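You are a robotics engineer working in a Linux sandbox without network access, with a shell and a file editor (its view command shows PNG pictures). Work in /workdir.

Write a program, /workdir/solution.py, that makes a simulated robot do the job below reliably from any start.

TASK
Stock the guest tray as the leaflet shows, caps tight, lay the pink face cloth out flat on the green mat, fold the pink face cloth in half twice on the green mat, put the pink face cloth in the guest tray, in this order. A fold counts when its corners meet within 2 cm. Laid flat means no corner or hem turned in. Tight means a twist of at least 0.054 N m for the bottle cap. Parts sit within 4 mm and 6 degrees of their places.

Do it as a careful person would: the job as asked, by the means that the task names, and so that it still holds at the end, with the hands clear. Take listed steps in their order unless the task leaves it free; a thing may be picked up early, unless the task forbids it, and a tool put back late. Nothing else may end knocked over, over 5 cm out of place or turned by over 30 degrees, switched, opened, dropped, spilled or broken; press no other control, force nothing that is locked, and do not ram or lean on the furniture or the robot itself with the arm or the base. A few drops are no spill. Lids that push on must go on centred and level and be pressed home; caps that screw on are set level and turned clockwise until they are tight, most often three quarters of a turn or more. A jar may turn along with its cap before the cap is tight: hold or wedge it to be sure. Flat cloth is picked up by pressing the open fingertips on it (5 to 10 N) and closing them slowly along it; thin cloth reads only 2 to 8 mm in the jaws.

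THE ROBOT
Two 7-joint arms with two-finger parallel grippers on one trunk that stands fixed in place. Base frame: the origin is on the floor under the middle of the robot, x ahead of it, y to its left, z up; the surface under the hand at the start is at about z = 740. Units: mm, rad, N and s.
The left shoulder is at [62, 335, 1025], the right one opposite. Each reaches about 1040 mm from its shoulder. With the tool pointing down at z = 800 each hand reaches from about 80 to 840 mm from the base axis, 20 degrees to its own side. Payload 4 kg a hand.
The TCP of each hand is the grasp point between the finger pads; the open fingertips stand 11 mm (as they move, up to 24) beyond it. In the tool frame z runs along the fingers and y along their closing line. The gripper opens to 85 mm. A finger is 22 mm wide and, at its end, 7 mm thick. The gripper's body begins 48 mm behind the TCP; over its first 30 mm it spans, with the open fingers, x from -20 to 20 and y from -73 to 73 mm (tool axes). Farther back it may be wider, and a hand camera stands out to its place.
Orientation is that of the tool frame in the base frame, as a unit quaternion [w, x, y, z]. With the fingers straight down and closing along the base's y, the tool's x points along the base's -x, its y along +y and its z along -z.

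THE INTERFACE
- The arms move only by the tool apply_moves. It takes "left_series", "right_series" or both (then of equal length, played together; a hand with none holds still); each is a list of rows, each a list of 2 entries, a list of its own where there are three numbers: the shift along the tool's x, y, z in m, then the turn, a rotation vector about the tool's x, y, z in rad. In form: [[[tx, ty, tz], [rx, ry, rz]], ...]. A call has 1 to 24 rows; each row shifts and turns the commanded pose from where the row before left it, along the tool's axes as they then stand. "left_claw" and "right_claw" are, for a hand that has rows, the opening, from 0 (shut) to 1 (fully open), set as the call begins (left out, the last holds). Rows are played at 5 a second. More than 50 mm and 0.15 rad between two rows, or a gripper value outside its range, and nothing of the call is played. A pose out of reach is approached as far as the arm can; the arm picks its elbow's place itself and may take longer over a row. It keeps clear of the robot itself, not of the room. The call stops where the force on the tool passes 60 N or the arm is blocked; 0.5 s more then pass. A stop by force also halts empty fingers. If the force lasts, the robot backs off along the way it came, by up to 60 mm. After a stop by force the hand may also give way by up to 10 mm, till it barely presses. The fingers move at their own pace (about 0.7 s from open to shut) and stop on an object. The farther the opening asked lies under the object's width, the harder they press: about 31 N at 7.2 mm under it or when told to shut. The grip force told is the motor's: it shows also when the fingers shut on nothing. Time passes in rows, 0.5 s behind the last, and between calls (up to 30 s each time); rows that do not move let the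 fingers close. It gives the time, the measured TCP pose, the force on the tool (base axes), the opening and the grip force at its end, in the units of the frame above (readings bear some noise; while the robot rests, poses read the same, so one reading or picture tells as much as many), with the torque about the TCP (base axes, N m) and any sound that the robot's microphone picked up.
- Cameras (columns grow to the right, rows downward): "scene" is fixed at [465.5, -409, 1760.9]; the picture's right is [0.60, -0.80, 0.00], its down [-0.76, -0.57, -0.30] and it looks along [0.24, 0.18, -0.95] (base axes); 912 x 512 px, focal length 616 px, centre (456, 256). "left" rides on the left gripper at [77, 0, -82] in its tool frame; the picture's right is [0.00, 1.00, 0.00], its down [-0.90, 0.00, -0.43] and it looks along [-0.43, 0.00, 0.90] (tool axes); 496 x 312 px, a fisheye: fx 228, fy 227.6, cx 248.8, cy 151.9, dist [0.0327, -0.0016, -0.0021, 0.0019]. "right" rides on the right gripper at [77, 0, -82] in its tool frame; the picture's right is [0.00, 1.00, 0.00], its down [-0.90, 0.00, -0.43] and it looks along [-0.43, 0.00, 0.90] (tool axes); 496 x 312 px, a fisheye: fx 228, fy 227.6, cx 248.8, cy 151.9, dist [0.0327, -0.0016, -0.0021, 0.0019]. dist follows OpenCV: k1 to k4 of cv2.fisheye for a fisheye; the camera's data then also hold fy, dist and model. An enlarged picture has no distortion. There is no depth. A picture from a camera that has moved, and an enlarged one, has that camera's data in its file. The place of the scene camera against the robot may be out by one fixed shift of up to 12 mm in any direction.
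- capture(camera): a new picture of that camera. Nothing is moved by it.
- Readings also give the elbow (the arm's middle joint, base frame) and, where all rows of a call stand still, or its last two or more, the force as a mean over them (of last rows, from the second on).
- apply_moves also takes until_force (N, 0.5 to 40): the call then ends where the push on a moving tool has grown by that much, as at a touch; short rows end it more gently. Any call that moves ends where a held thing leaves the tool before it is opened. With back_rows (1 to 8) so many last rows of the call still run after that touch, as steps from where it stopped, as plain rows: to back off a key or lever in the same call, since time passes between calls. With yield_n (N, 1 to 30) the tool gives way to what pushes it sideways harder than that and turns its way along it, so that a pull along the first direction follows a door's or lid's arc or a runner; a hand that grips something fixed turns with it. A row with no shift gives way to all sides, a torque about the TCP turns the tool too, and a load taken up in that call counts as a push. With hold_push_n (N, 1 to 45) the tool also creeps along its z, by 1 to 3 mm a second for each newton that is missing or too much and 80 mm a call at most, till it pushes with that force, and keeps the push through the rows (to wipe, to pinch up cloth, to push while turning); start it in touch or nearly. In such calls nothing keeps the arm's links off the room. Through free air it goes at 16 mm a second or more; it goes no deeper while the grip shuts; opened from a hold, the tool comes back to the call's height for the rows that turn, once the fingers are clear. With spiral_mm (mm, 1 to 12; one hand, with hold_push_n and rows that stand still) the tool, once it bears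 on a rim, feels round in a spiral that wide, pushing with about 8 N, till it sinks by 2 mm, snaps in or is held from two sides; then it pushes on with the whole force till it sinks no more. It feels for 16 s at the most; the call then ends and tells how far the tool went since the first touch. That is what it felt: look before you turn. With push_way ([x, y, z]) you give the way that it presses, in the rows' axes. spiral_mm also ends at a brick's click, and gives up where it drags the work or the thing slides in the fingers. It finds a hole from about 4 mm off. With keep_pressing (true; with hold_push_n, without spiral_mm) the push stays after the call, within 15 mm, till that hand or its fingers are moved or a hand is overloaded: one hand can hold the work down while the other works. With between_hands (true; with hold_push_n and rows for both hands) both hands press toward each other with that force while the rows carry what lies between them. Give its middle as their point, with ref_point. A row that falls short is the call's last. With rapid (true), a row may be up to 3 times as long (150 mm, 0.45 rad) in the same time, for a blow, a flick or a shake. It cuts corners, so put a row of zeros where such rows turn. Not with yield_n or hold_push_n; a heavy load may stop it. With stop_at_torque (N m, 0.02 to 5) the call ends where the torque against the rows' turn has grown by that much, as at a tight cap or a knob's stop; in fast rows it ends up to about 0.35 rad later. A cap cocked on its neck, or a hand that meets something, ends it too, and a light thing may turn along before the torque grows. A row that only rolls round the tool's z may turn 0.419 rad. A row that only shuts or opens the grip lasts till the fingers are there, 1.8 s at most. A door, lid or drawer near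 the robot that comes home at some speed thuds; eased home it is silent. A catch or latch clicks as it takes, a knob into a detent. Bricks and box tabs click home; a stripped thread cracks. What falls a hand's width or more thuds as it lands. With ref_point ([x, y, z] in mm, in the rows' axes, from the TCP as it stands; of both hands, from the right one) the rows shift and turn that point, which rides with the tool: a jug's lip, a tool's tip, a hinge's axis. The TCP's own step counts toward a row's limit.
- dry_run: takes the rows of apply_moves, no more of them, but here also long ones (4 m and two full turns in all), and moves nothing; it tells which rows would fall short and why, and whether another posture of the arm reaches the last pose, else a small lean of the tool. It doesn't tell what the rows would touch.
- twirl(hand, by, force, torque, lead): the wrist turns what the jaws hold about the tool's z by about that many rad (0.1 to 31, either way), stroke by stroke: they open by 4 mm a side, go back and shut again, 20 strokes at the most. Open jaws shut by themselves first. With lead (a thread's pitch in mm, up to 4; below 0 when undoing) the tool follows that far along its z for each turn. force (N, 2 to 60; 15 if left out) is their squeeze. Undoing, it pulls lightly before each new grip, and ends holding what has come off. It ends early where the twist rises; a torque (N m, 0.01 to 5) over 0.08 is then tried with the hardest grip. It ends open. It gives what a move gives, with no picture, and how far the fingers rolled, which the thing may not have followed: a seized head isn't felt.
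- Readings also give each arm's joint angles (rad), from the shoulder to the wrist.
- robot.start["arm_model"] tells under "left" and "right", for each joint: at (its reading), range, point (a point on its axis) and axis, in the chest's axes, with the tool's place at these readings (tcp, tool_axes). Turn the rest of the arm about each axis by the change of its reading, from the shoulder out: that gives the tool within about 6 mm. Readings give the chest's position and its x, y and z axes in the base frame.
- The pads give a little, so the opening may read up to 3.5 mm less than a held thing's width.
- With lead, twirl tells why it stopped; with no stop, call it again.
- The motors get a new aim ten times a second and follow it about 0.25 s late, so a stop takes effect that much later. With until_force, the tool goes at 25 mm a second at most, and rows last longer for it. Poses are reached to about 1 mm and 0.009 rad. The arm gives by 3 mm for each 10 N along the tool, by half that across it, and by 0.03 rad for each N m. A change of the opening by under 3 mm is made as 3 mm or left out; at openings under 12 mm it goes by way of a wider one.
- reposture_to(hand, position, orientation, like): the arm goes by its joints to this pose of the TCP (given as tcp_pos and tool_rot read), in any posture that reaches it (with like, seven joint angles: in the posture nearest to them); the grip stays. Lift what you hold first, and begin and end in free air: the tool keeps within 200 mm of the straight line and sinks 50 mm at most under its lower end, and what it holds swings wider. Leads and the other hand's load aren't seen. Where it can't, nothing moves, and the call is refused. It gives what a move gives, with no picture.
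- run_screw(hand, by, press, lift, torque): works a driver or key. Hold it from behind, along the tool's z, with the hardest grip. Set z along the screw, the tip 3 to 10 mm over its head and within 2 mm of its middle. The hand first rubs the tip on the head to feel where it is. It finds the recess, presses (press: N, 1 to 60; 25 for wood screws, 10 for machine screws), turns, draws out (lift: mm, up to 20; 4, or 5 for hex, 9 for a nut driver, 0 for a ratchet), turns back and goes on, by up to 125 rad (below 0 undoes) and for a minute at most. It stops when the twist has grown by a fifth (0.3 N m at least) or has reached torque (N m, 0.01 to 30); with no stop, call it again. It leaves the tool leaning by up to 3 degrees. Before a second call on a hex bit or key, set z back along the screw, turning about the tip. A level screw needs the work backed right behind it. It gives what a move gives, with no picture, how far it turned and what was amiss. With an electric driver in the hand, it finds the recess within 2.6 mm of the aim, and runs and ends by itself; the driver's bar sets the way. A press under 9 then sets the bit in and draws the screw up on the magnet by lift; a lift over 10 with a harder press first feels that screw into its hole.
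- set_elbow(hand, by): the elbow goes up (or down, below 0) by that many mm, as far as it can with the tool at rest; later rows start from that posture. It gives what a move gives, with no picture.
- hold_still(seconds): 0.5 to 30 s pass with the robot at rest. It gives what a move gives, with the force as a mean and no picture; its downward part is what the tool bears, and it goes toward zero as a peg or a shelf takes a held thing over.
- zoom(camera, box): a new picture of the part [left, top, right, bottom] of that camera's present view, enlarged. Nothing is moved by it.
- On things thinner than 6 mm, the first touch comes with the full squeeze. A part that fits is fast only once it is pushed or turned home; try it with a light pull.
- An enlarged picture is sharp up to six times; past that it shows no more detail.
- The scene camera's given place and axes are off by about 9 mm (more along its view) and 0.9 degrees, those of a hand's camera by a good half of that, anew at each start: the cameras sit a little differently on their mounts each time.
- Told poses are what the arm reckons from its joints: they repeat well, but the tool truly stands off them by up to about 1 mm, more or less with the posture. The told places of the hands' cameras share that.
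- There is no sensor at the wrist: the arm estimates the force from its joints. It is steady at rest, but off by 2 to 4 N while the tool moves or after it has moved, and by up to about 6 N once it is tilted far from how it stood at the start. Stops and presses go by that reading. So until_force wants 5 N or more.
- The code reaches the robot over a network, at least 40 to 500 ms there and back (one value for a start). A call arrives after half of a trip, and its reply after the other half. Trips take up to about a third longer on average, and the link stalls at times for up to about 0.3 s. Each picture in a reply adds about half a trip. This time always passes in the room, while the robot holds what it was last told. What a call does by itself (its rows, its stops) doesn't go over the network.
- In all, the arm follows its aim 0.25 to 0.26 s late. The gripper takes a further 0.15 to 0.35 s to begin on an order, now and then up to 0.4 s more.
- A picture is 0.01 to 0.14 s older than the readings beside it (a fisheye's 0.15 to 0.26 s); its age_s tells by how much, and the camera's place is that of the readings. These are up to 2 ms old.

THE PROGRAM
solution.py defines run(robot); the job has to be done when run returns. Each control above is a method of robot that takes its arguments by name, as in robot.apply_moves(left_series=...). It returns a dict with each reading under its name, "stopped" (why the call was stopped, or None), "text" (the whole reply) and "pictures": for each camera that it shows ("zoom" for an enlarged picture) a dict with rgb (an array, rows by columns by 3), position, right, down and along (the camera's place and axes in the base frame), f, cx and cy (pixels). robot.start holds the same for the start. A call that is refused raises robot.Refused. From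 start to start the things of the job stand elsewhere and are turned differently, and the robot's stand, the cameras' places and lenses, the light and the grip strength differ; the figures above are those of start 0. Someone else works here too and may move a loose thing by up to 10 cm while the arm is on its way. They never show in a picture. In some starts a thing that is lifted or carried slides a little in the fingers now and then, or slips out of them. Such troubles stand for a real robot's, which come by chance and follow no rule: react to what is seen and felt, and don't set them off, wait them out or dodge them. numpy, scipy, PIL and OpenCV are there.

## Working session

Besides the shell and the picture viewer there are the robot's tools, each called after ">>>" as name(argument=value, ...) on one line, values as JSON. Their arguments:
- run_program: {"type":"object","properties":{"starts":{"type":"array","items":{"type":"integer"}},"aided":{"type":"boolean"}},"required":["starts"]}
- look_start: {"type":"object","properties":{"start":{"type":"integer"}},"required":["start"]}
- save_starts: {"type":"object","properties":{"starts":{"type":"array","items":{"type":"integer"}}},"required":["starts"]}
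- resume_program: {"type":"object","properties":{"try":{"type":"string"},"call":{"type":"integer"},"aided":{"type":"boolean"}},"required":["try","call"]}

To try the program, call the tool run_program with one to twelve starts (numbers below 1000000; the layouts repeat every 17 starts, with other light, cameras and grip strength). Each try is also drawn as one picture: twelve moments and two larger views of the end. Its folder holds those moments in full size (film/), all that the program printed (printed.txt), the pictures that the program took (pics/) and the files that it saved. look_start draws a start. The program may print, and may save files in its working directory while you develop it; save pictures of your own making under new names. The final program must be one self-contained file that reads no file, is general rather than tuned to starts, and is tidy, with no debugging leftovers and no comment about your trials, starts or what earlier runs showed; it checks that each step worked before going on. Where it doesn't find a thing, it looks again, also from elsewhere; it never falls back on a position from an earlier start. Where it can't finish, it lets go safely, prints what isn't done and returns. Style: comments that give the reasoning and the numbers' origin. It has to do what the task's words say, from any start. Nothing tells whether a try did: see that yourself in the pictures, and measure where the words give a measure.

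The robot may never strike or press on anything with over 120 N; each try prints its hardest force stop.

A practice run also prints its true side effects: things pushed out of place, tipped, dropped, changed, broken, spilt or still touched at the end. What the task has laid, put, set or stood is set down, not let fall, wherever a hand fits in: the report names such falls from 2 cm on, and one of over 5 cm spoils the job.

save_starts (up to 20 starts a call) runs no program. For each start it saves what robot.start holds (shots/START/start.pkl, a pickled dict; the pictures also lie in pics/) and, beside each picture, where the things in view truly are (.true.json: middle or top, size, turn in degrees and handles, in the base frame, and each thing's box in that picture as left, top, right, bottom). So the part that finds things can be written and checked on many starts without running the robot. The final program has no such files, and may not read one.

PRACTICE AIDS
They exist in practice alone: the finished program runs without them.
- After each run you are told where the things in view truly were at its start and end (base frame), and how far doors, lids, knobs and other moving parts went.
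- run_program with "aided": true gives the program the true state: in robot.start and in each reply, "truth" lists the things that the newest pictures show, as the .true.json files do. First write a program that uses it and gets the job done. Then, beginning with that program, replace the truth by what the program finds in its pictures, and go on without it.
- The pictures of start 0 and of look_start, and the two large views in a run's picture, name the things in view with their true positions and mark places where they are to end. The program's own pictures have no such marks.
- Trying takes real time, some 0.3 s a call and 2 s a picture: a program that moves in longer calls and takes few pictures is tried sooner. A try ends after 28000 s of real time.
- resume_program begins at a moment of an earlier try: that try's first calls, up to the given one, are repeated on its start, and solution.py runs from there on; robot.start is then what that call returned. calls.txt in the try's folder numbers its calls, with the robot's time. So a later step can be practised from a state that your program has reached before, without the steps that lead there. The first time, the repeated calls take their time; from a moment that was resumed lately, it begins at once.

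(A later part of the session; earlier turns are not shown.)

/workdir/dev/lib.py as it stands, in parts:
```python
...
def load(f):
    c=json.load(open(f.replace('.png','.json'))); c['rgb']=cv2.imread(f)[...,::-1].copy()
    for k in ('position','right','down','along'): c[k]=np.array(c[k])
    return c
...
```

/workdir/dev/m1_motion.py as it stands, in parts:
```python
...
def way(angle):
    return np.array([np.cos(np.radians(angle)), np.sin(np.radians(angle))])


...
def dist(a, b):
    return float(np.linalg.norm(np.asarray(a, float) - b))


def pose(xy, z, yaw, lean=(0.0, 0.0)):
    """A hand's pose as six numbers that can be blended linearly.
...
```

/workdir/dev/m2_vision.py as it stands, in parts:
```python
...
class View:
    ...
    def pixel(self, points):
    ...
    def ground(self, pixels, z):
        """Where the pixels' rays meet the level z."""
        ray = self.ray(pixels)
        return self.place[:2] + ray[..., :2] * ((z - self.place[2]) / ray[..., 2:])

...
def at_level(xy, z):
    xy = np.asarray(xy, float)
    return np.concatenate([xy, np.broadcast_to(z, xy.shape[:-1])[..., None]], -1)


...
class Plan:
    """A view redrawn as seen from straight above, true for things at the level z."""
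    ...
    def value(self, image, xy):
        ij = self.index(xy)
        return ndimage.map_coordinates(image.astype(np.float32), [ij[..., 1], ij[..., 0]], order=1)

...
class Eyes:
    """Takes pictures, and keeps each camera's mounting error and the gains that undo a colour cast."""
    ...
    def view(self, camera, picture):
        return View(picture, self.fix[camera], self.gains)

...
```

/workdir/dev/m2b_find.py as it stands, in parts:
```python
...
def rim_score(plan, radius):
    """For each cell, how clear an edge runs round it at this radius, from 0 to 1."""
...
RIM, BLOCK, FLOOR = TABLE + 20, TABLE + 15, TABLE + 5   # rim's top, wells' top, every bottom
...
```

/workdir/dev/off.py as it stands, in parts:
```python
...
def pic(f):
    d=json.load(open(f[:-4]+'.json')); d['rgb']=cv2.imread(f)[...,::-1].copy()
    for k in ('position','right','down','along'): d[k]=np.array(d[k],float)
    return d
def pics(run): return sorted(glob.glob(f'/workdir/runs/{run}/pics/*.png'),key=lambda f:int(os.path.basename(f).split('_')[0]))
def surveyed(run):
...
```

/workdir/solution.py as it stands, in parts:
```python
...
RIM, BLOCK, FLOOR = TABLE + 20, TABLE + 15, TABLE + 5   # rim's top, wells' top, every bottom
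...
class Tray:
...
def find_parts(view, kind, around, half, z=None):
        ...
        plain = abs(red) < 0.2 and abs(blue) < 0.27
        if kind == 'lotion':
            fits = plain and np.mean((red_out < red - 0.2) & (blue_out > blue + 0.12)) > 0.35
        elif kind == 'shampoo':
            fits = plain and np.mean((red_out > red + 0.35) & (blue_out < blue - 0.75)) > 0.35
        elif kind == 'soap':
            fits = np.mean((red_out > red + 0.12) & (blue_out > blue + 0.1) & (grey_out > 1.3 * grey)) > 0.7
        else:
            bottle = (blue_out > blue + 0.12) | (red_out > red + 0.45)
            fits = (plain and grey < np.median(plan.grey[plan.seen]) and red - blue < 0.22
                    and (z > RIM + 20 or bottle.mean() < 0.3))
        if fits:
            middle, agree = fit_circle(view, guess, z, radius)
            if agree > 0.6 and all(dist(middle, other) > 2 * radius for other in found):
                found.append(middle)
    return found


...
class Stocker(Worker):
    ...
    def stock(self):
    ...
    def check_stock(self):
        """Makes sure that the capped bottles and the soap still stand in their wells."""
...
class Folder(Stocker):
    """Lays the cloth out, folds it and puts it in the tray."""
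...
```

```bash
cd /workdir && cat > /tmp/ratio.py <<'E'
import sys
exec(open('/workdir/dev/off.py').read())
class A: aim={'right':pose((0,0),0,0)}
eyes=Eyes(A()); z=FLOOR+17; radius=10.9; sp=way(np.arange(0,360,10)).T
for run in sorted(glob.glob('/workdir/runs/'+sys.argv[1])):
    out=[]
    for f in [f for f in pics(os.path.basename(run)) if 'zoom' in f][:48]:
        d=json.load(open(f[:-4]+'.json'))
        if not 900<d['position'][2]<925: continue
        v=eyes.view('right',pic(f)); h,w=v.rgb.shape[:2] if hasattr(v,'rgb') else (0,0)
        xy=v.ground(np.array([w/2,h/2]),z)
        plan=Plan(v,xy,34.0,z,0.5)
        score=ndimage.gaussian_filter(rim_score(plan,radius),1.2)*(np.linalg.norm(plan.grid-xy,axis=2)<12)
        if score.max()<0.8: continue
        g=plan.grid[np.unravel_index(score.argmax(),score.shape)]
        red,blue,grey=[np.median(plan.value(c,g+0.75*radius*sp)) for c in (plan.red,plan.blue,plan.grey)]
        if abs(red)<0.2 and abs(blue)<0.27: out.append((os.path.basename(f)[:3],round(float(grey/np.median(plan.grey[plan.seen])),2),round(float(grey/np.percentile(plan.grey[plan.seen],85)),2)))
    print(os.path.basename(run),out,flush=True)
E
(timeout 70 python3 /tmp/ratio.py '080_*' > /tmp/r1.txt 2>&1 & timeout 70 python3 /tmp/ratio.py '074_*' > /tmp/r2.txt 2>&1; wait); cat /tmp/r1.txt /tmp/r2.txt
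```

```text
080_start5100 []
080_start5101 []
080_start5103 []
080_start5104 []
080_start5105 []
080_start5106 []
080_start5107 []
080_start5108 []
080_start5110 []
080_start5112 []
080_start5115 []
080_start5116 []
074_start3402 []
074_start3404 []
074_start3405 []
074_start3407 []
074_start3408 []
074_start3409 []
074_start3410 []
074_start3411 []
074_start3412 []
074_start3413 []
074_start3414 []
074_start3416 []
```

```bash
cd /workdir && python3 -c "
import json
for n in (254,257,260): print(n, json.load(open(f'runs/080_start5107/pics/{n}_zoom.json'))['position'])"; sed -n 210,226p runs/080_start5107/calls.txt
z=$(python3 -c "import json; print(json.load(open('runs/080_start5107/pics/260_zoom.json'))['position'][2])")
sed -i "s/if not 900<d\['position'\]\[2\]<925/if abs(d['position'][2]-$z)>4/" /tmp/ratio.py
(timeout 80 python3 /tmp/ratio.py '080_*' > /tmp/r1.txt 2>&1 & timeout 80 python3 /tmp/ratio.py '074_*' > /tmp/r2.txt 2>&1; wait); cat /tmp/r1.txt /tmp/r2.txt | cut -c1-260
```

```text
254 [610.5, -361.2, 1027.0]
257 [538.8, -449.4, 946.4]
260 [637.6, -364.9, 942.0]
210 332.0 s apply_moves
211 332.9 s apply_moves
212 333.1 s zoom
213 336.6 s apply_moves
214 337.5 s apply_moves
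215 337.7 s zoom
216 342.5 s apply_moves
217 343.4 s apply_moves
218 343.6 s zoom
219 346.6 s apply_moves
220 347.5 s apply_moves
221 347.7 s zoom
222 349.8 s apply_moves
223 350.7 s apply_moves
224 350.9 s zoom
225 352.8 s apply_moves
226 353.8 s apply_moves
080_start5100 [('104', 0.78, 0.44), ('285', 0.85, 0.47)]
080_start5101 [('104', 0.41, 0.17), ('265', 0.31, 0.17)]
080_start5103 [('108', 0.37, 0.26), ('267', 0.32, 0.24)]
080_start5104 [('113', 0.46, 0.29), ('274', 0.4, 0.25)]
080_start5105 [('104', 0.79, 0.4), ('261', 0.88, 0.48)]
080_start5106 [('106', 0.35, 0.25), ('265', 0.32, 0.2)]
080_start5107 [('101', 0.78, 0.36), ('260', 1.02, 0.46), ('270', 1.02, 0.45)]
080_start5108 [('106', 0.47, 0.3), ('265', 0.42, 0.26)]
080_start5110 [('116', 0.38, 0.25), ('277', 0.56, 0.37)]
080_start5112 [('104', 0.48, 0.38), ('263', 0.49, 0.39)]
080_start5115 [('110', 0.81, 0.45), ('267', 0.47, 0.26)]
080_start5116 [('048', 1.53, 1.2), ('110', 0.65, 0.53), ('266', 1.64, 1.16), ('269', 0.55, 0.46)]
074_start3402 [('103', 0.86, 0.52), ('263', 0.93, 0.56)]
074_start3404 [('103', 0.43, 0.23), ('255', 0.38, 0.2)]
074_start3405 [('038', 1.56, 1.02), ('096', 1.22, 0.75), ('100', 0.82, 0.49), ('259', 0.65, 0.41)]
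074_start3407 [('096', 0.64, 0.34), ('259', 0.84, 0.41)]
074_start3408 [('110', 0.52, 0.39), ('263', 0.47, 0.32)]
074_start3409 [('062', 1.4, 0.88), ('100', 0.41, 0.29), ('255', 0.45, 0.29)]
074_start3410 [('054', 1.23, 0.75), ('111', 0.38, 0.25), ('265', 0.58, 0.37)]
074_start3411 [('142', 0.32, 0.2), ('300', 0.31, 0.22)]
074_start3412 []
074_start3413 [('102', 0.78, 0.49), ('281', 0.69, 0.46)]
074_start3414 [('100', 0.34, 0.19), ('257', 0.27, 0.13)]
074_start3416 [('100', 0.64, 0.47), ('259', 0.83, 0.49)]
```

```bash
cd /workdir && python3 - <<'E'
old='''            bottle = (blue_out > blue + 0.12) | (red_out > red + 0.45)
            fits = (plain and grey < np.median(plan.grey[plan.seen]) and red - blue < 0.22
                    and (z > RIM + 20 or bottle.mean() < 0.3))
'''
new='''            # A cap is darker than half of the picture. Close over a loose one, that half may be the
            # hand's shadow; the bar is then 0.7 of the lit floor, of which a cap has under 0.6.
            dark, lit = np.percentile(plan.grey[plan.seen], [50, 85])
            if half < 60 and z < RIM + 20:
                dark = max(dark, 0.7 * lit)
            bottle = (blue_out > blue + 0.12) | (red_out > red + 0.45)
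            fits = plain and grey < dark and red - blue < 0.22 and (z > RIM + 20 or bottle.mean() < 0.3)
'''
s=open('dev_bak8/solution_final3.py').read(); assert s.count(old)==1
open('dev_bak8/solution_final4.py','w').write(s.replace(old,new))
E
diff dev_bak8/solution_final3.py dev_bak8/solution_final4.py
cat > /tmp/mk.py <<'E'
exec(open('/workdir/dev/off.py').read())
import base64
w=surveyed('080_start5107')
room={k:v for k,v in w.room.__dict__.items() if k!='tray'}
st=dict(room=room,tray=(w.room.tray.middle,w.room.tray.yaw),fix=w.eyes.fix,gains=w.eyes.gains)
h='''

def run(robot):
    import pickle, base64
    st = pickle.loads(base64.b64decode(%r))
    w = Folder(robot)
    w.room.__dict__.update(st['room']); w.room.tray = Tray(*st['tray'])
    w.eyes.fix, w.eyes.gains = st['fix'], st['gains']
    w.arms.wall = w.room.wall
    w.seated, w.capped = {'lotion', 'shampoo'}, {'lotion'}
    take = w.take
    def told(kind, *a):
        r = take(kind, *a); print(w.arms.now['clock'], 'take', kind, r is not None); return r
    w.take = told
    try:
        w.stock()
        w.check_stock()
        print('stocked')
    except (Trouble, robot.Refused) as t:
        print('stopped', t)
''' % base64.b64encode(pickle.dumps(st))
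open('/workdir/solution.py','w').write(open('/workdir/dev_bak8/solution_final4.py').read()+h)
E
python3 /tmp/mk.py && python3 -m py_compile solution.py && echo harness built; grep -n "arms.wall" dev_bak8/solution_final4.py
```

```text
660a661,665
>             # A cap is darker than half of the picture. Close over a loose one, that half may be the
>             # hand's shadow; the bar is then 0.7 of the lit floor, of which a cap has under 0.6.
>             dark, lit = np.percentile(plan.grey[plan.seen], [50, 85])
>             if half < 60 and z < RIM + 20:
>                 dark = max(dark, 0.7 * lit)
662,663c667
<             fits = (plain and grey < np.median(plan.grey[plan.seen]) and red - blue < 0.22
<                     and (z > RIM + 20 or bottle.mean() < 0.3))
---
>             fits = plain and grey < dark and red - blue < 0.22 and (z > RIM + 20 or bottle.mean() < 0.3)
gains [104.2, 100.0, 100.0] 14812
fix [-8.0, 2.0, 78.0, -1.0, -2.0, -0.0] 18 0.08
tray [532.8, -357.2] 96.76 1.0 []
harness built
1105:                self.arms.wall = self.room.wall
1115:        self.arms.wall = self.room.wall
```

```bash
cd /workdir && cat > /tmp/reg.py <<'E'
import sys
exec(open('/workdir/dev/off.py').read())
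old,new={},{}
exec(open('/workdir/dev_bak8/solution_final3.py').read(),old); exec(open('/workdir/dev_bak8/solution_final4.py').read(),new)
class A: aim={'right':pose((0,0),0,0)}
eyes=Eyes(A()); z=FLOOR+17; n=same=0
for run in sorted(glob.glob('/workdir/runs/080_*')+glob.glob('/workdir/runs/074_*')):
    for f in [f for f in pics(os.path.basename(run)) if 'zoom' in f][:70]:
        if abs(json.load(open(f[:-4]+'.json'))['position'][2]-942)>8: continue
        v=eyes.view('right',pic(f)); h,w=v.rgb.shape[:2]; xy=v.ground(np.array([w/2,h/2]),z)
        a,b=(np.round(m['find_parts'](v,'cap',xy,34.0,z),2).tolist() for m in (old,new))
        n+=1; same+=a==b
        if a!=b: print(f[14:],a,b,flush=True)
print('pictures',n,'same',same)
E
nohup nice python3 /tmp/reg.py > /tmp/reg.txt 2>&1 &
nohup sh -c 'sleep 420; cp /workdir/dev_bak8/solution_final3.py /workdir/solution.py' > /dev/null 2>&1 &
echo started
```

```text
started
```

>>> resume_program(try="080_start5107", call=214)

```text
start 5107: the program ran to its end; ended at 631 s after 187 calls; force stops 0; side effects: none; picture: runs/081_start5107/film.png
truly, at the start (base frame, mm): guest tray middle [532.0, -358.0, 750.0], turned 97.0 degrees; little shampoo bottle middle [477.0, -281.0, 780.0], turned 97.0 degrees; little lotion bottle middle [488.0, -379.0, 780.0], turned 97.0 degrees; round soap middle [564.0, -276.0, 757.0], turned 97.0 degrees; bottle cap middle [529.0, -330.0, 753.0], turned 97.0 degrees; bottle cap middle [584.0, -372.0, 753.0], turned 97.0 degrees; pink face cloth middle [756.0, -453.0, 760.0], its own corners [[775.0, -377.0, 747.0], [700.0, -442.0, 743.0], [732.0, -596.0, 743.0], [850.0, -390.0, 744.0]], 35% lying open; green mat top [640.0, -165.0, 740.0], turned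 -90.0 degrees; guest tray inside top [528.0, -325.0, 745.0], turned 97.0 degrees; yellow t-shirt middle [624.0, 104.0, 763.0], its own corners (two of the hem, then the upper outer ends) [[535.0, 85.0, 742.0], [605.0, 26.0, 755.0], [679.0, 17.0, 751.0], [589.0, 206.0, 741.0]], the middle of its top edge [731.0, 72.0, 754.0], 24% lying open
truly, at the end (base frame, mm): guest tray middle [535.0, -358.0, 750.0], turned 97.0 degrees; little shampoo bottle middle [487.0, -456.0, 780.0], turned 97.0 degrees; little lotion bottle middle [539.0, -450.0, 780.0], turned 98.0 degrees; round soap middle [598.0, -442.0, 757.0], turned 97.0 degrees; bottle cap middle [539.0, -450.0, 814.0], turned -60.0 degrees; bottle cap middle [487.0, -456.0, 814.0], turned -83.0 degrees; pink face cloth middle [756.0, -453.0, 760.0], its own corners [[775.0, -377.0, 747.0], [700.0, -442.0, 743.0], [732.0, -596.0, 743.0], [850.0, -390.0, 744.0]], 35% lying open; green mat top [640.0, -165.0, 740.0], turned -90.0 degrees; guest tray inside top [531.0, -325.0, 745.0], turned 97.0 degrees; folded blue t-shirt middle [611.0, 344.0, 770.0], turned -89.0 degrees; folded blue t-shirt middle [607.0, 337.0, 750.0], turned -91.0 degrees; yellow t-shirt middle [624.0, 104.0, 763.0], its own corners (two of the hem, then the upper outer ends) [[535.0, 85.0, 742.0], [605.0, 26.0, 755.0], [679.0, 17.0, 751.0], [589.0, 206.0, 741.0]], the middle of its top edge [731.0, 72.0, 754.0], 24% lying open; guest tray leaflet middle [876.0, -81.0, 873.0], turned -93.0 degrees
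360.1 take cap True
592.2 take soap True
stocked
```

```bash
cd /workdir; cat /tmp/reg.txt; pkill -f 'sleep 420'; sleep 1; pgrep -af 'sleep 420|reg.py' | grep -v pgrep; cp dev_bak8/solution_final4.py solution.py && python3 -c "
ns={}; exec(open('solution.py').read(),ns); print('loads', callable(ns['run']))"; grep -c '^def run' solution.py; grep -nE "pickle|base64|open\(|imread|imwrite|truth" solution.py; diff dev_bak8/solution_final3.py solution.py | grep -c '^[<>]'; sleep 3; cmp solution.py dev_bak8/solution_final4.py && echo installed
```

```text
074_start3402/pics/205_zoom.png [] [[515.13, -458.83]]
074_start3402/pics/229_zoom.png [] [[515.05, -459.36]]
074_start3407/pics/176_zoom.png [] [[534.04, -442.4]]
074_start3410/pics/255_zoom.png [] [[504.15, -441.43]]
074_start3411/pics/051_zoom.png [] [[515.05, -507.14]]
080_start5100/pics/246_zoom.png [] [[497.77, -385.42]]
080_start5107/pics/260_zoom.png [] [[588.33, -373.47]]
080_start5107/pics/270_zoom.png [] [[588.43, -373.7]]
080_start5107/pics/279_zoom.png [] [[588.33, -373.72]]
080_start5107/pics/289_zoom.png [] [[588.44, -373.64]]
080_start5108/pics/150_zoom.png [] [[565.12, -410.86]]
080_start5116/pics/132_zoom.png [] [[546.21, -336.9]]
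pictures 1366 same 1354
loads True
1
8
installed
```

View /workdir/runs/081_start5107/film.png

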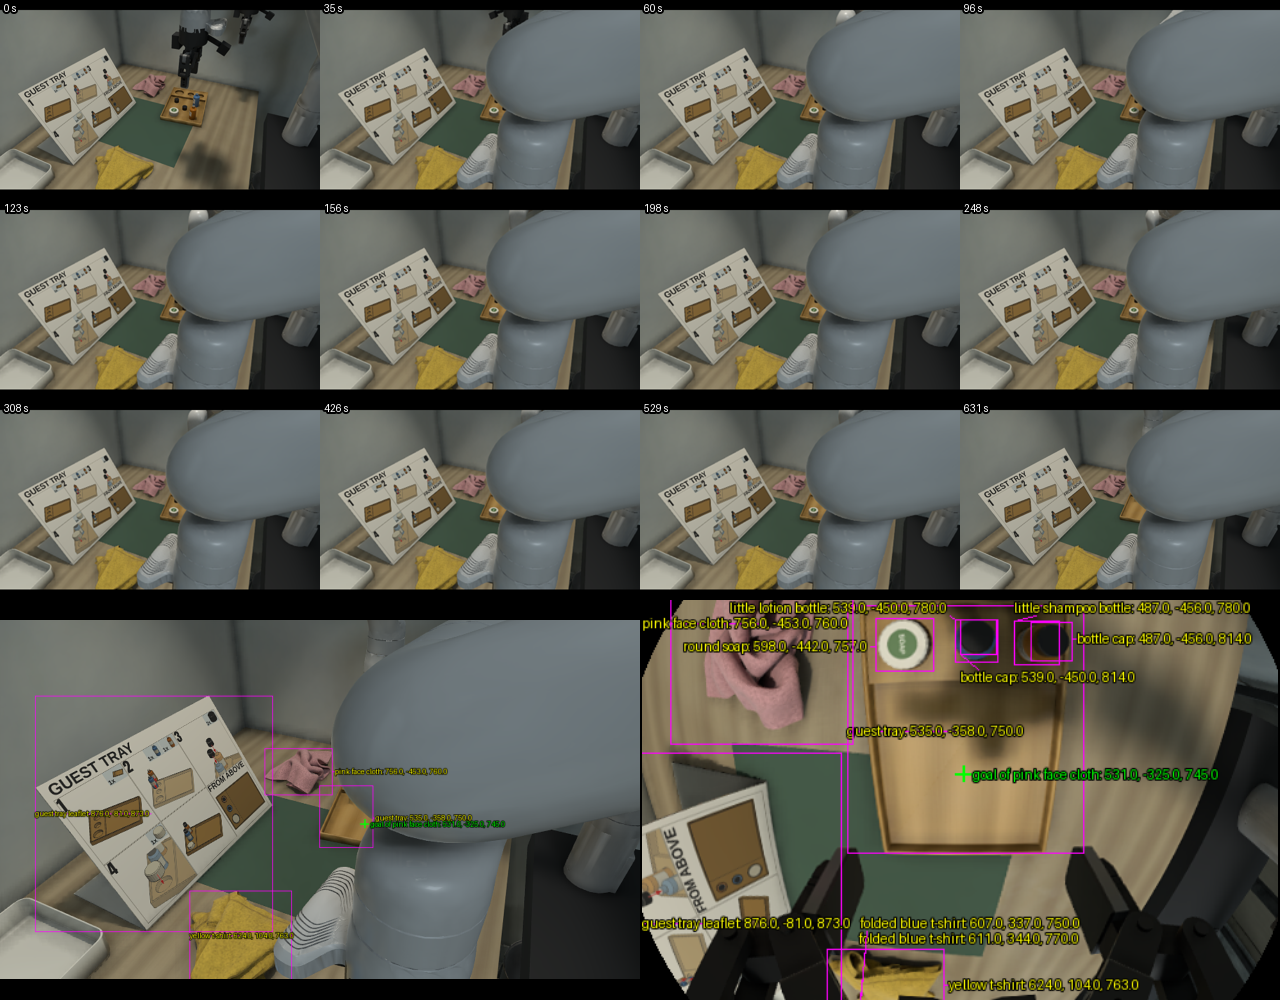

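```bash
cd /workdir && cat > /tmp/see.py <<'E'
exec(open('/workdir/dev/off.py').read())
class A: aim={'right':pose((0,0),0,0)}
eyes=Eyes(A()); z=FLOOR+17; ims=[]
for l in open('/tmp/reg.txt'):
    if '5107' in l or l.startswith('pictures'): continue
    f=l.split()[0]; p=np.array(eval(l.split('[] ')[1])[0])
    v=eyes.view('right',pic('/workdir/runs/'+f)); im=np.ascontiguousarray(v.rgb[...,::-1]); h,w=im.shape[:2]
    xy=v.ground(np.array([w/2,h/2]),z); print(f,'from the middle',round(dist(p,xy),1))
    cv2.polylines(im,[v.pixel(at_level(p+10.9*way(np.arange(0,360,10)).T,z)).astype(np.int32)],True,(0,255,255),2)
    im=cv2.resize(im,(360,300)); cv2.putText(im,f[:13]+' '+f[-12:-9],(4,18),0,.55,(0,0,255),2); ims.append(im)
cv2.imwrite('/tmp/fp.png',np.vstack([np.hstack(ims[:4]),np.hstack(ims[4:8])]))
E
python3 /tmp/see.py
```

```text
074_start3402/pics/205_zoom.png from the middle 13.9
074_start3402/pics/229_zoom.png from the middle 13.4
074_start3407/pics/176_zoom.png from the middle 18.8
074_start3410/pics/255_zoom.png from the middle 18.1
074_start3411/pics/051_zoom.png from the middle 8.7
080_start5100/pics/246_zoom.png from the middle 13.8
080_start5108/pics/150_zoom.png from the middle 15.2
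080_start5116/pics/132_zoom.png from the middle 20.6
```

View /tmp/fp.png

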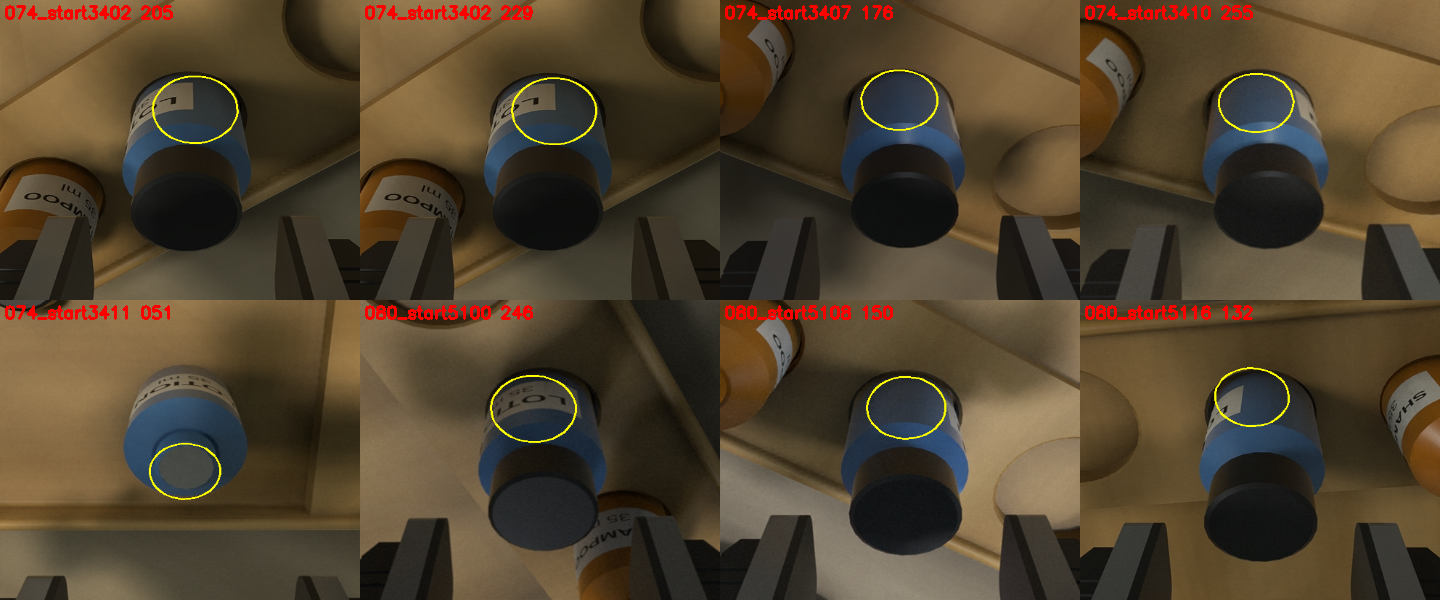

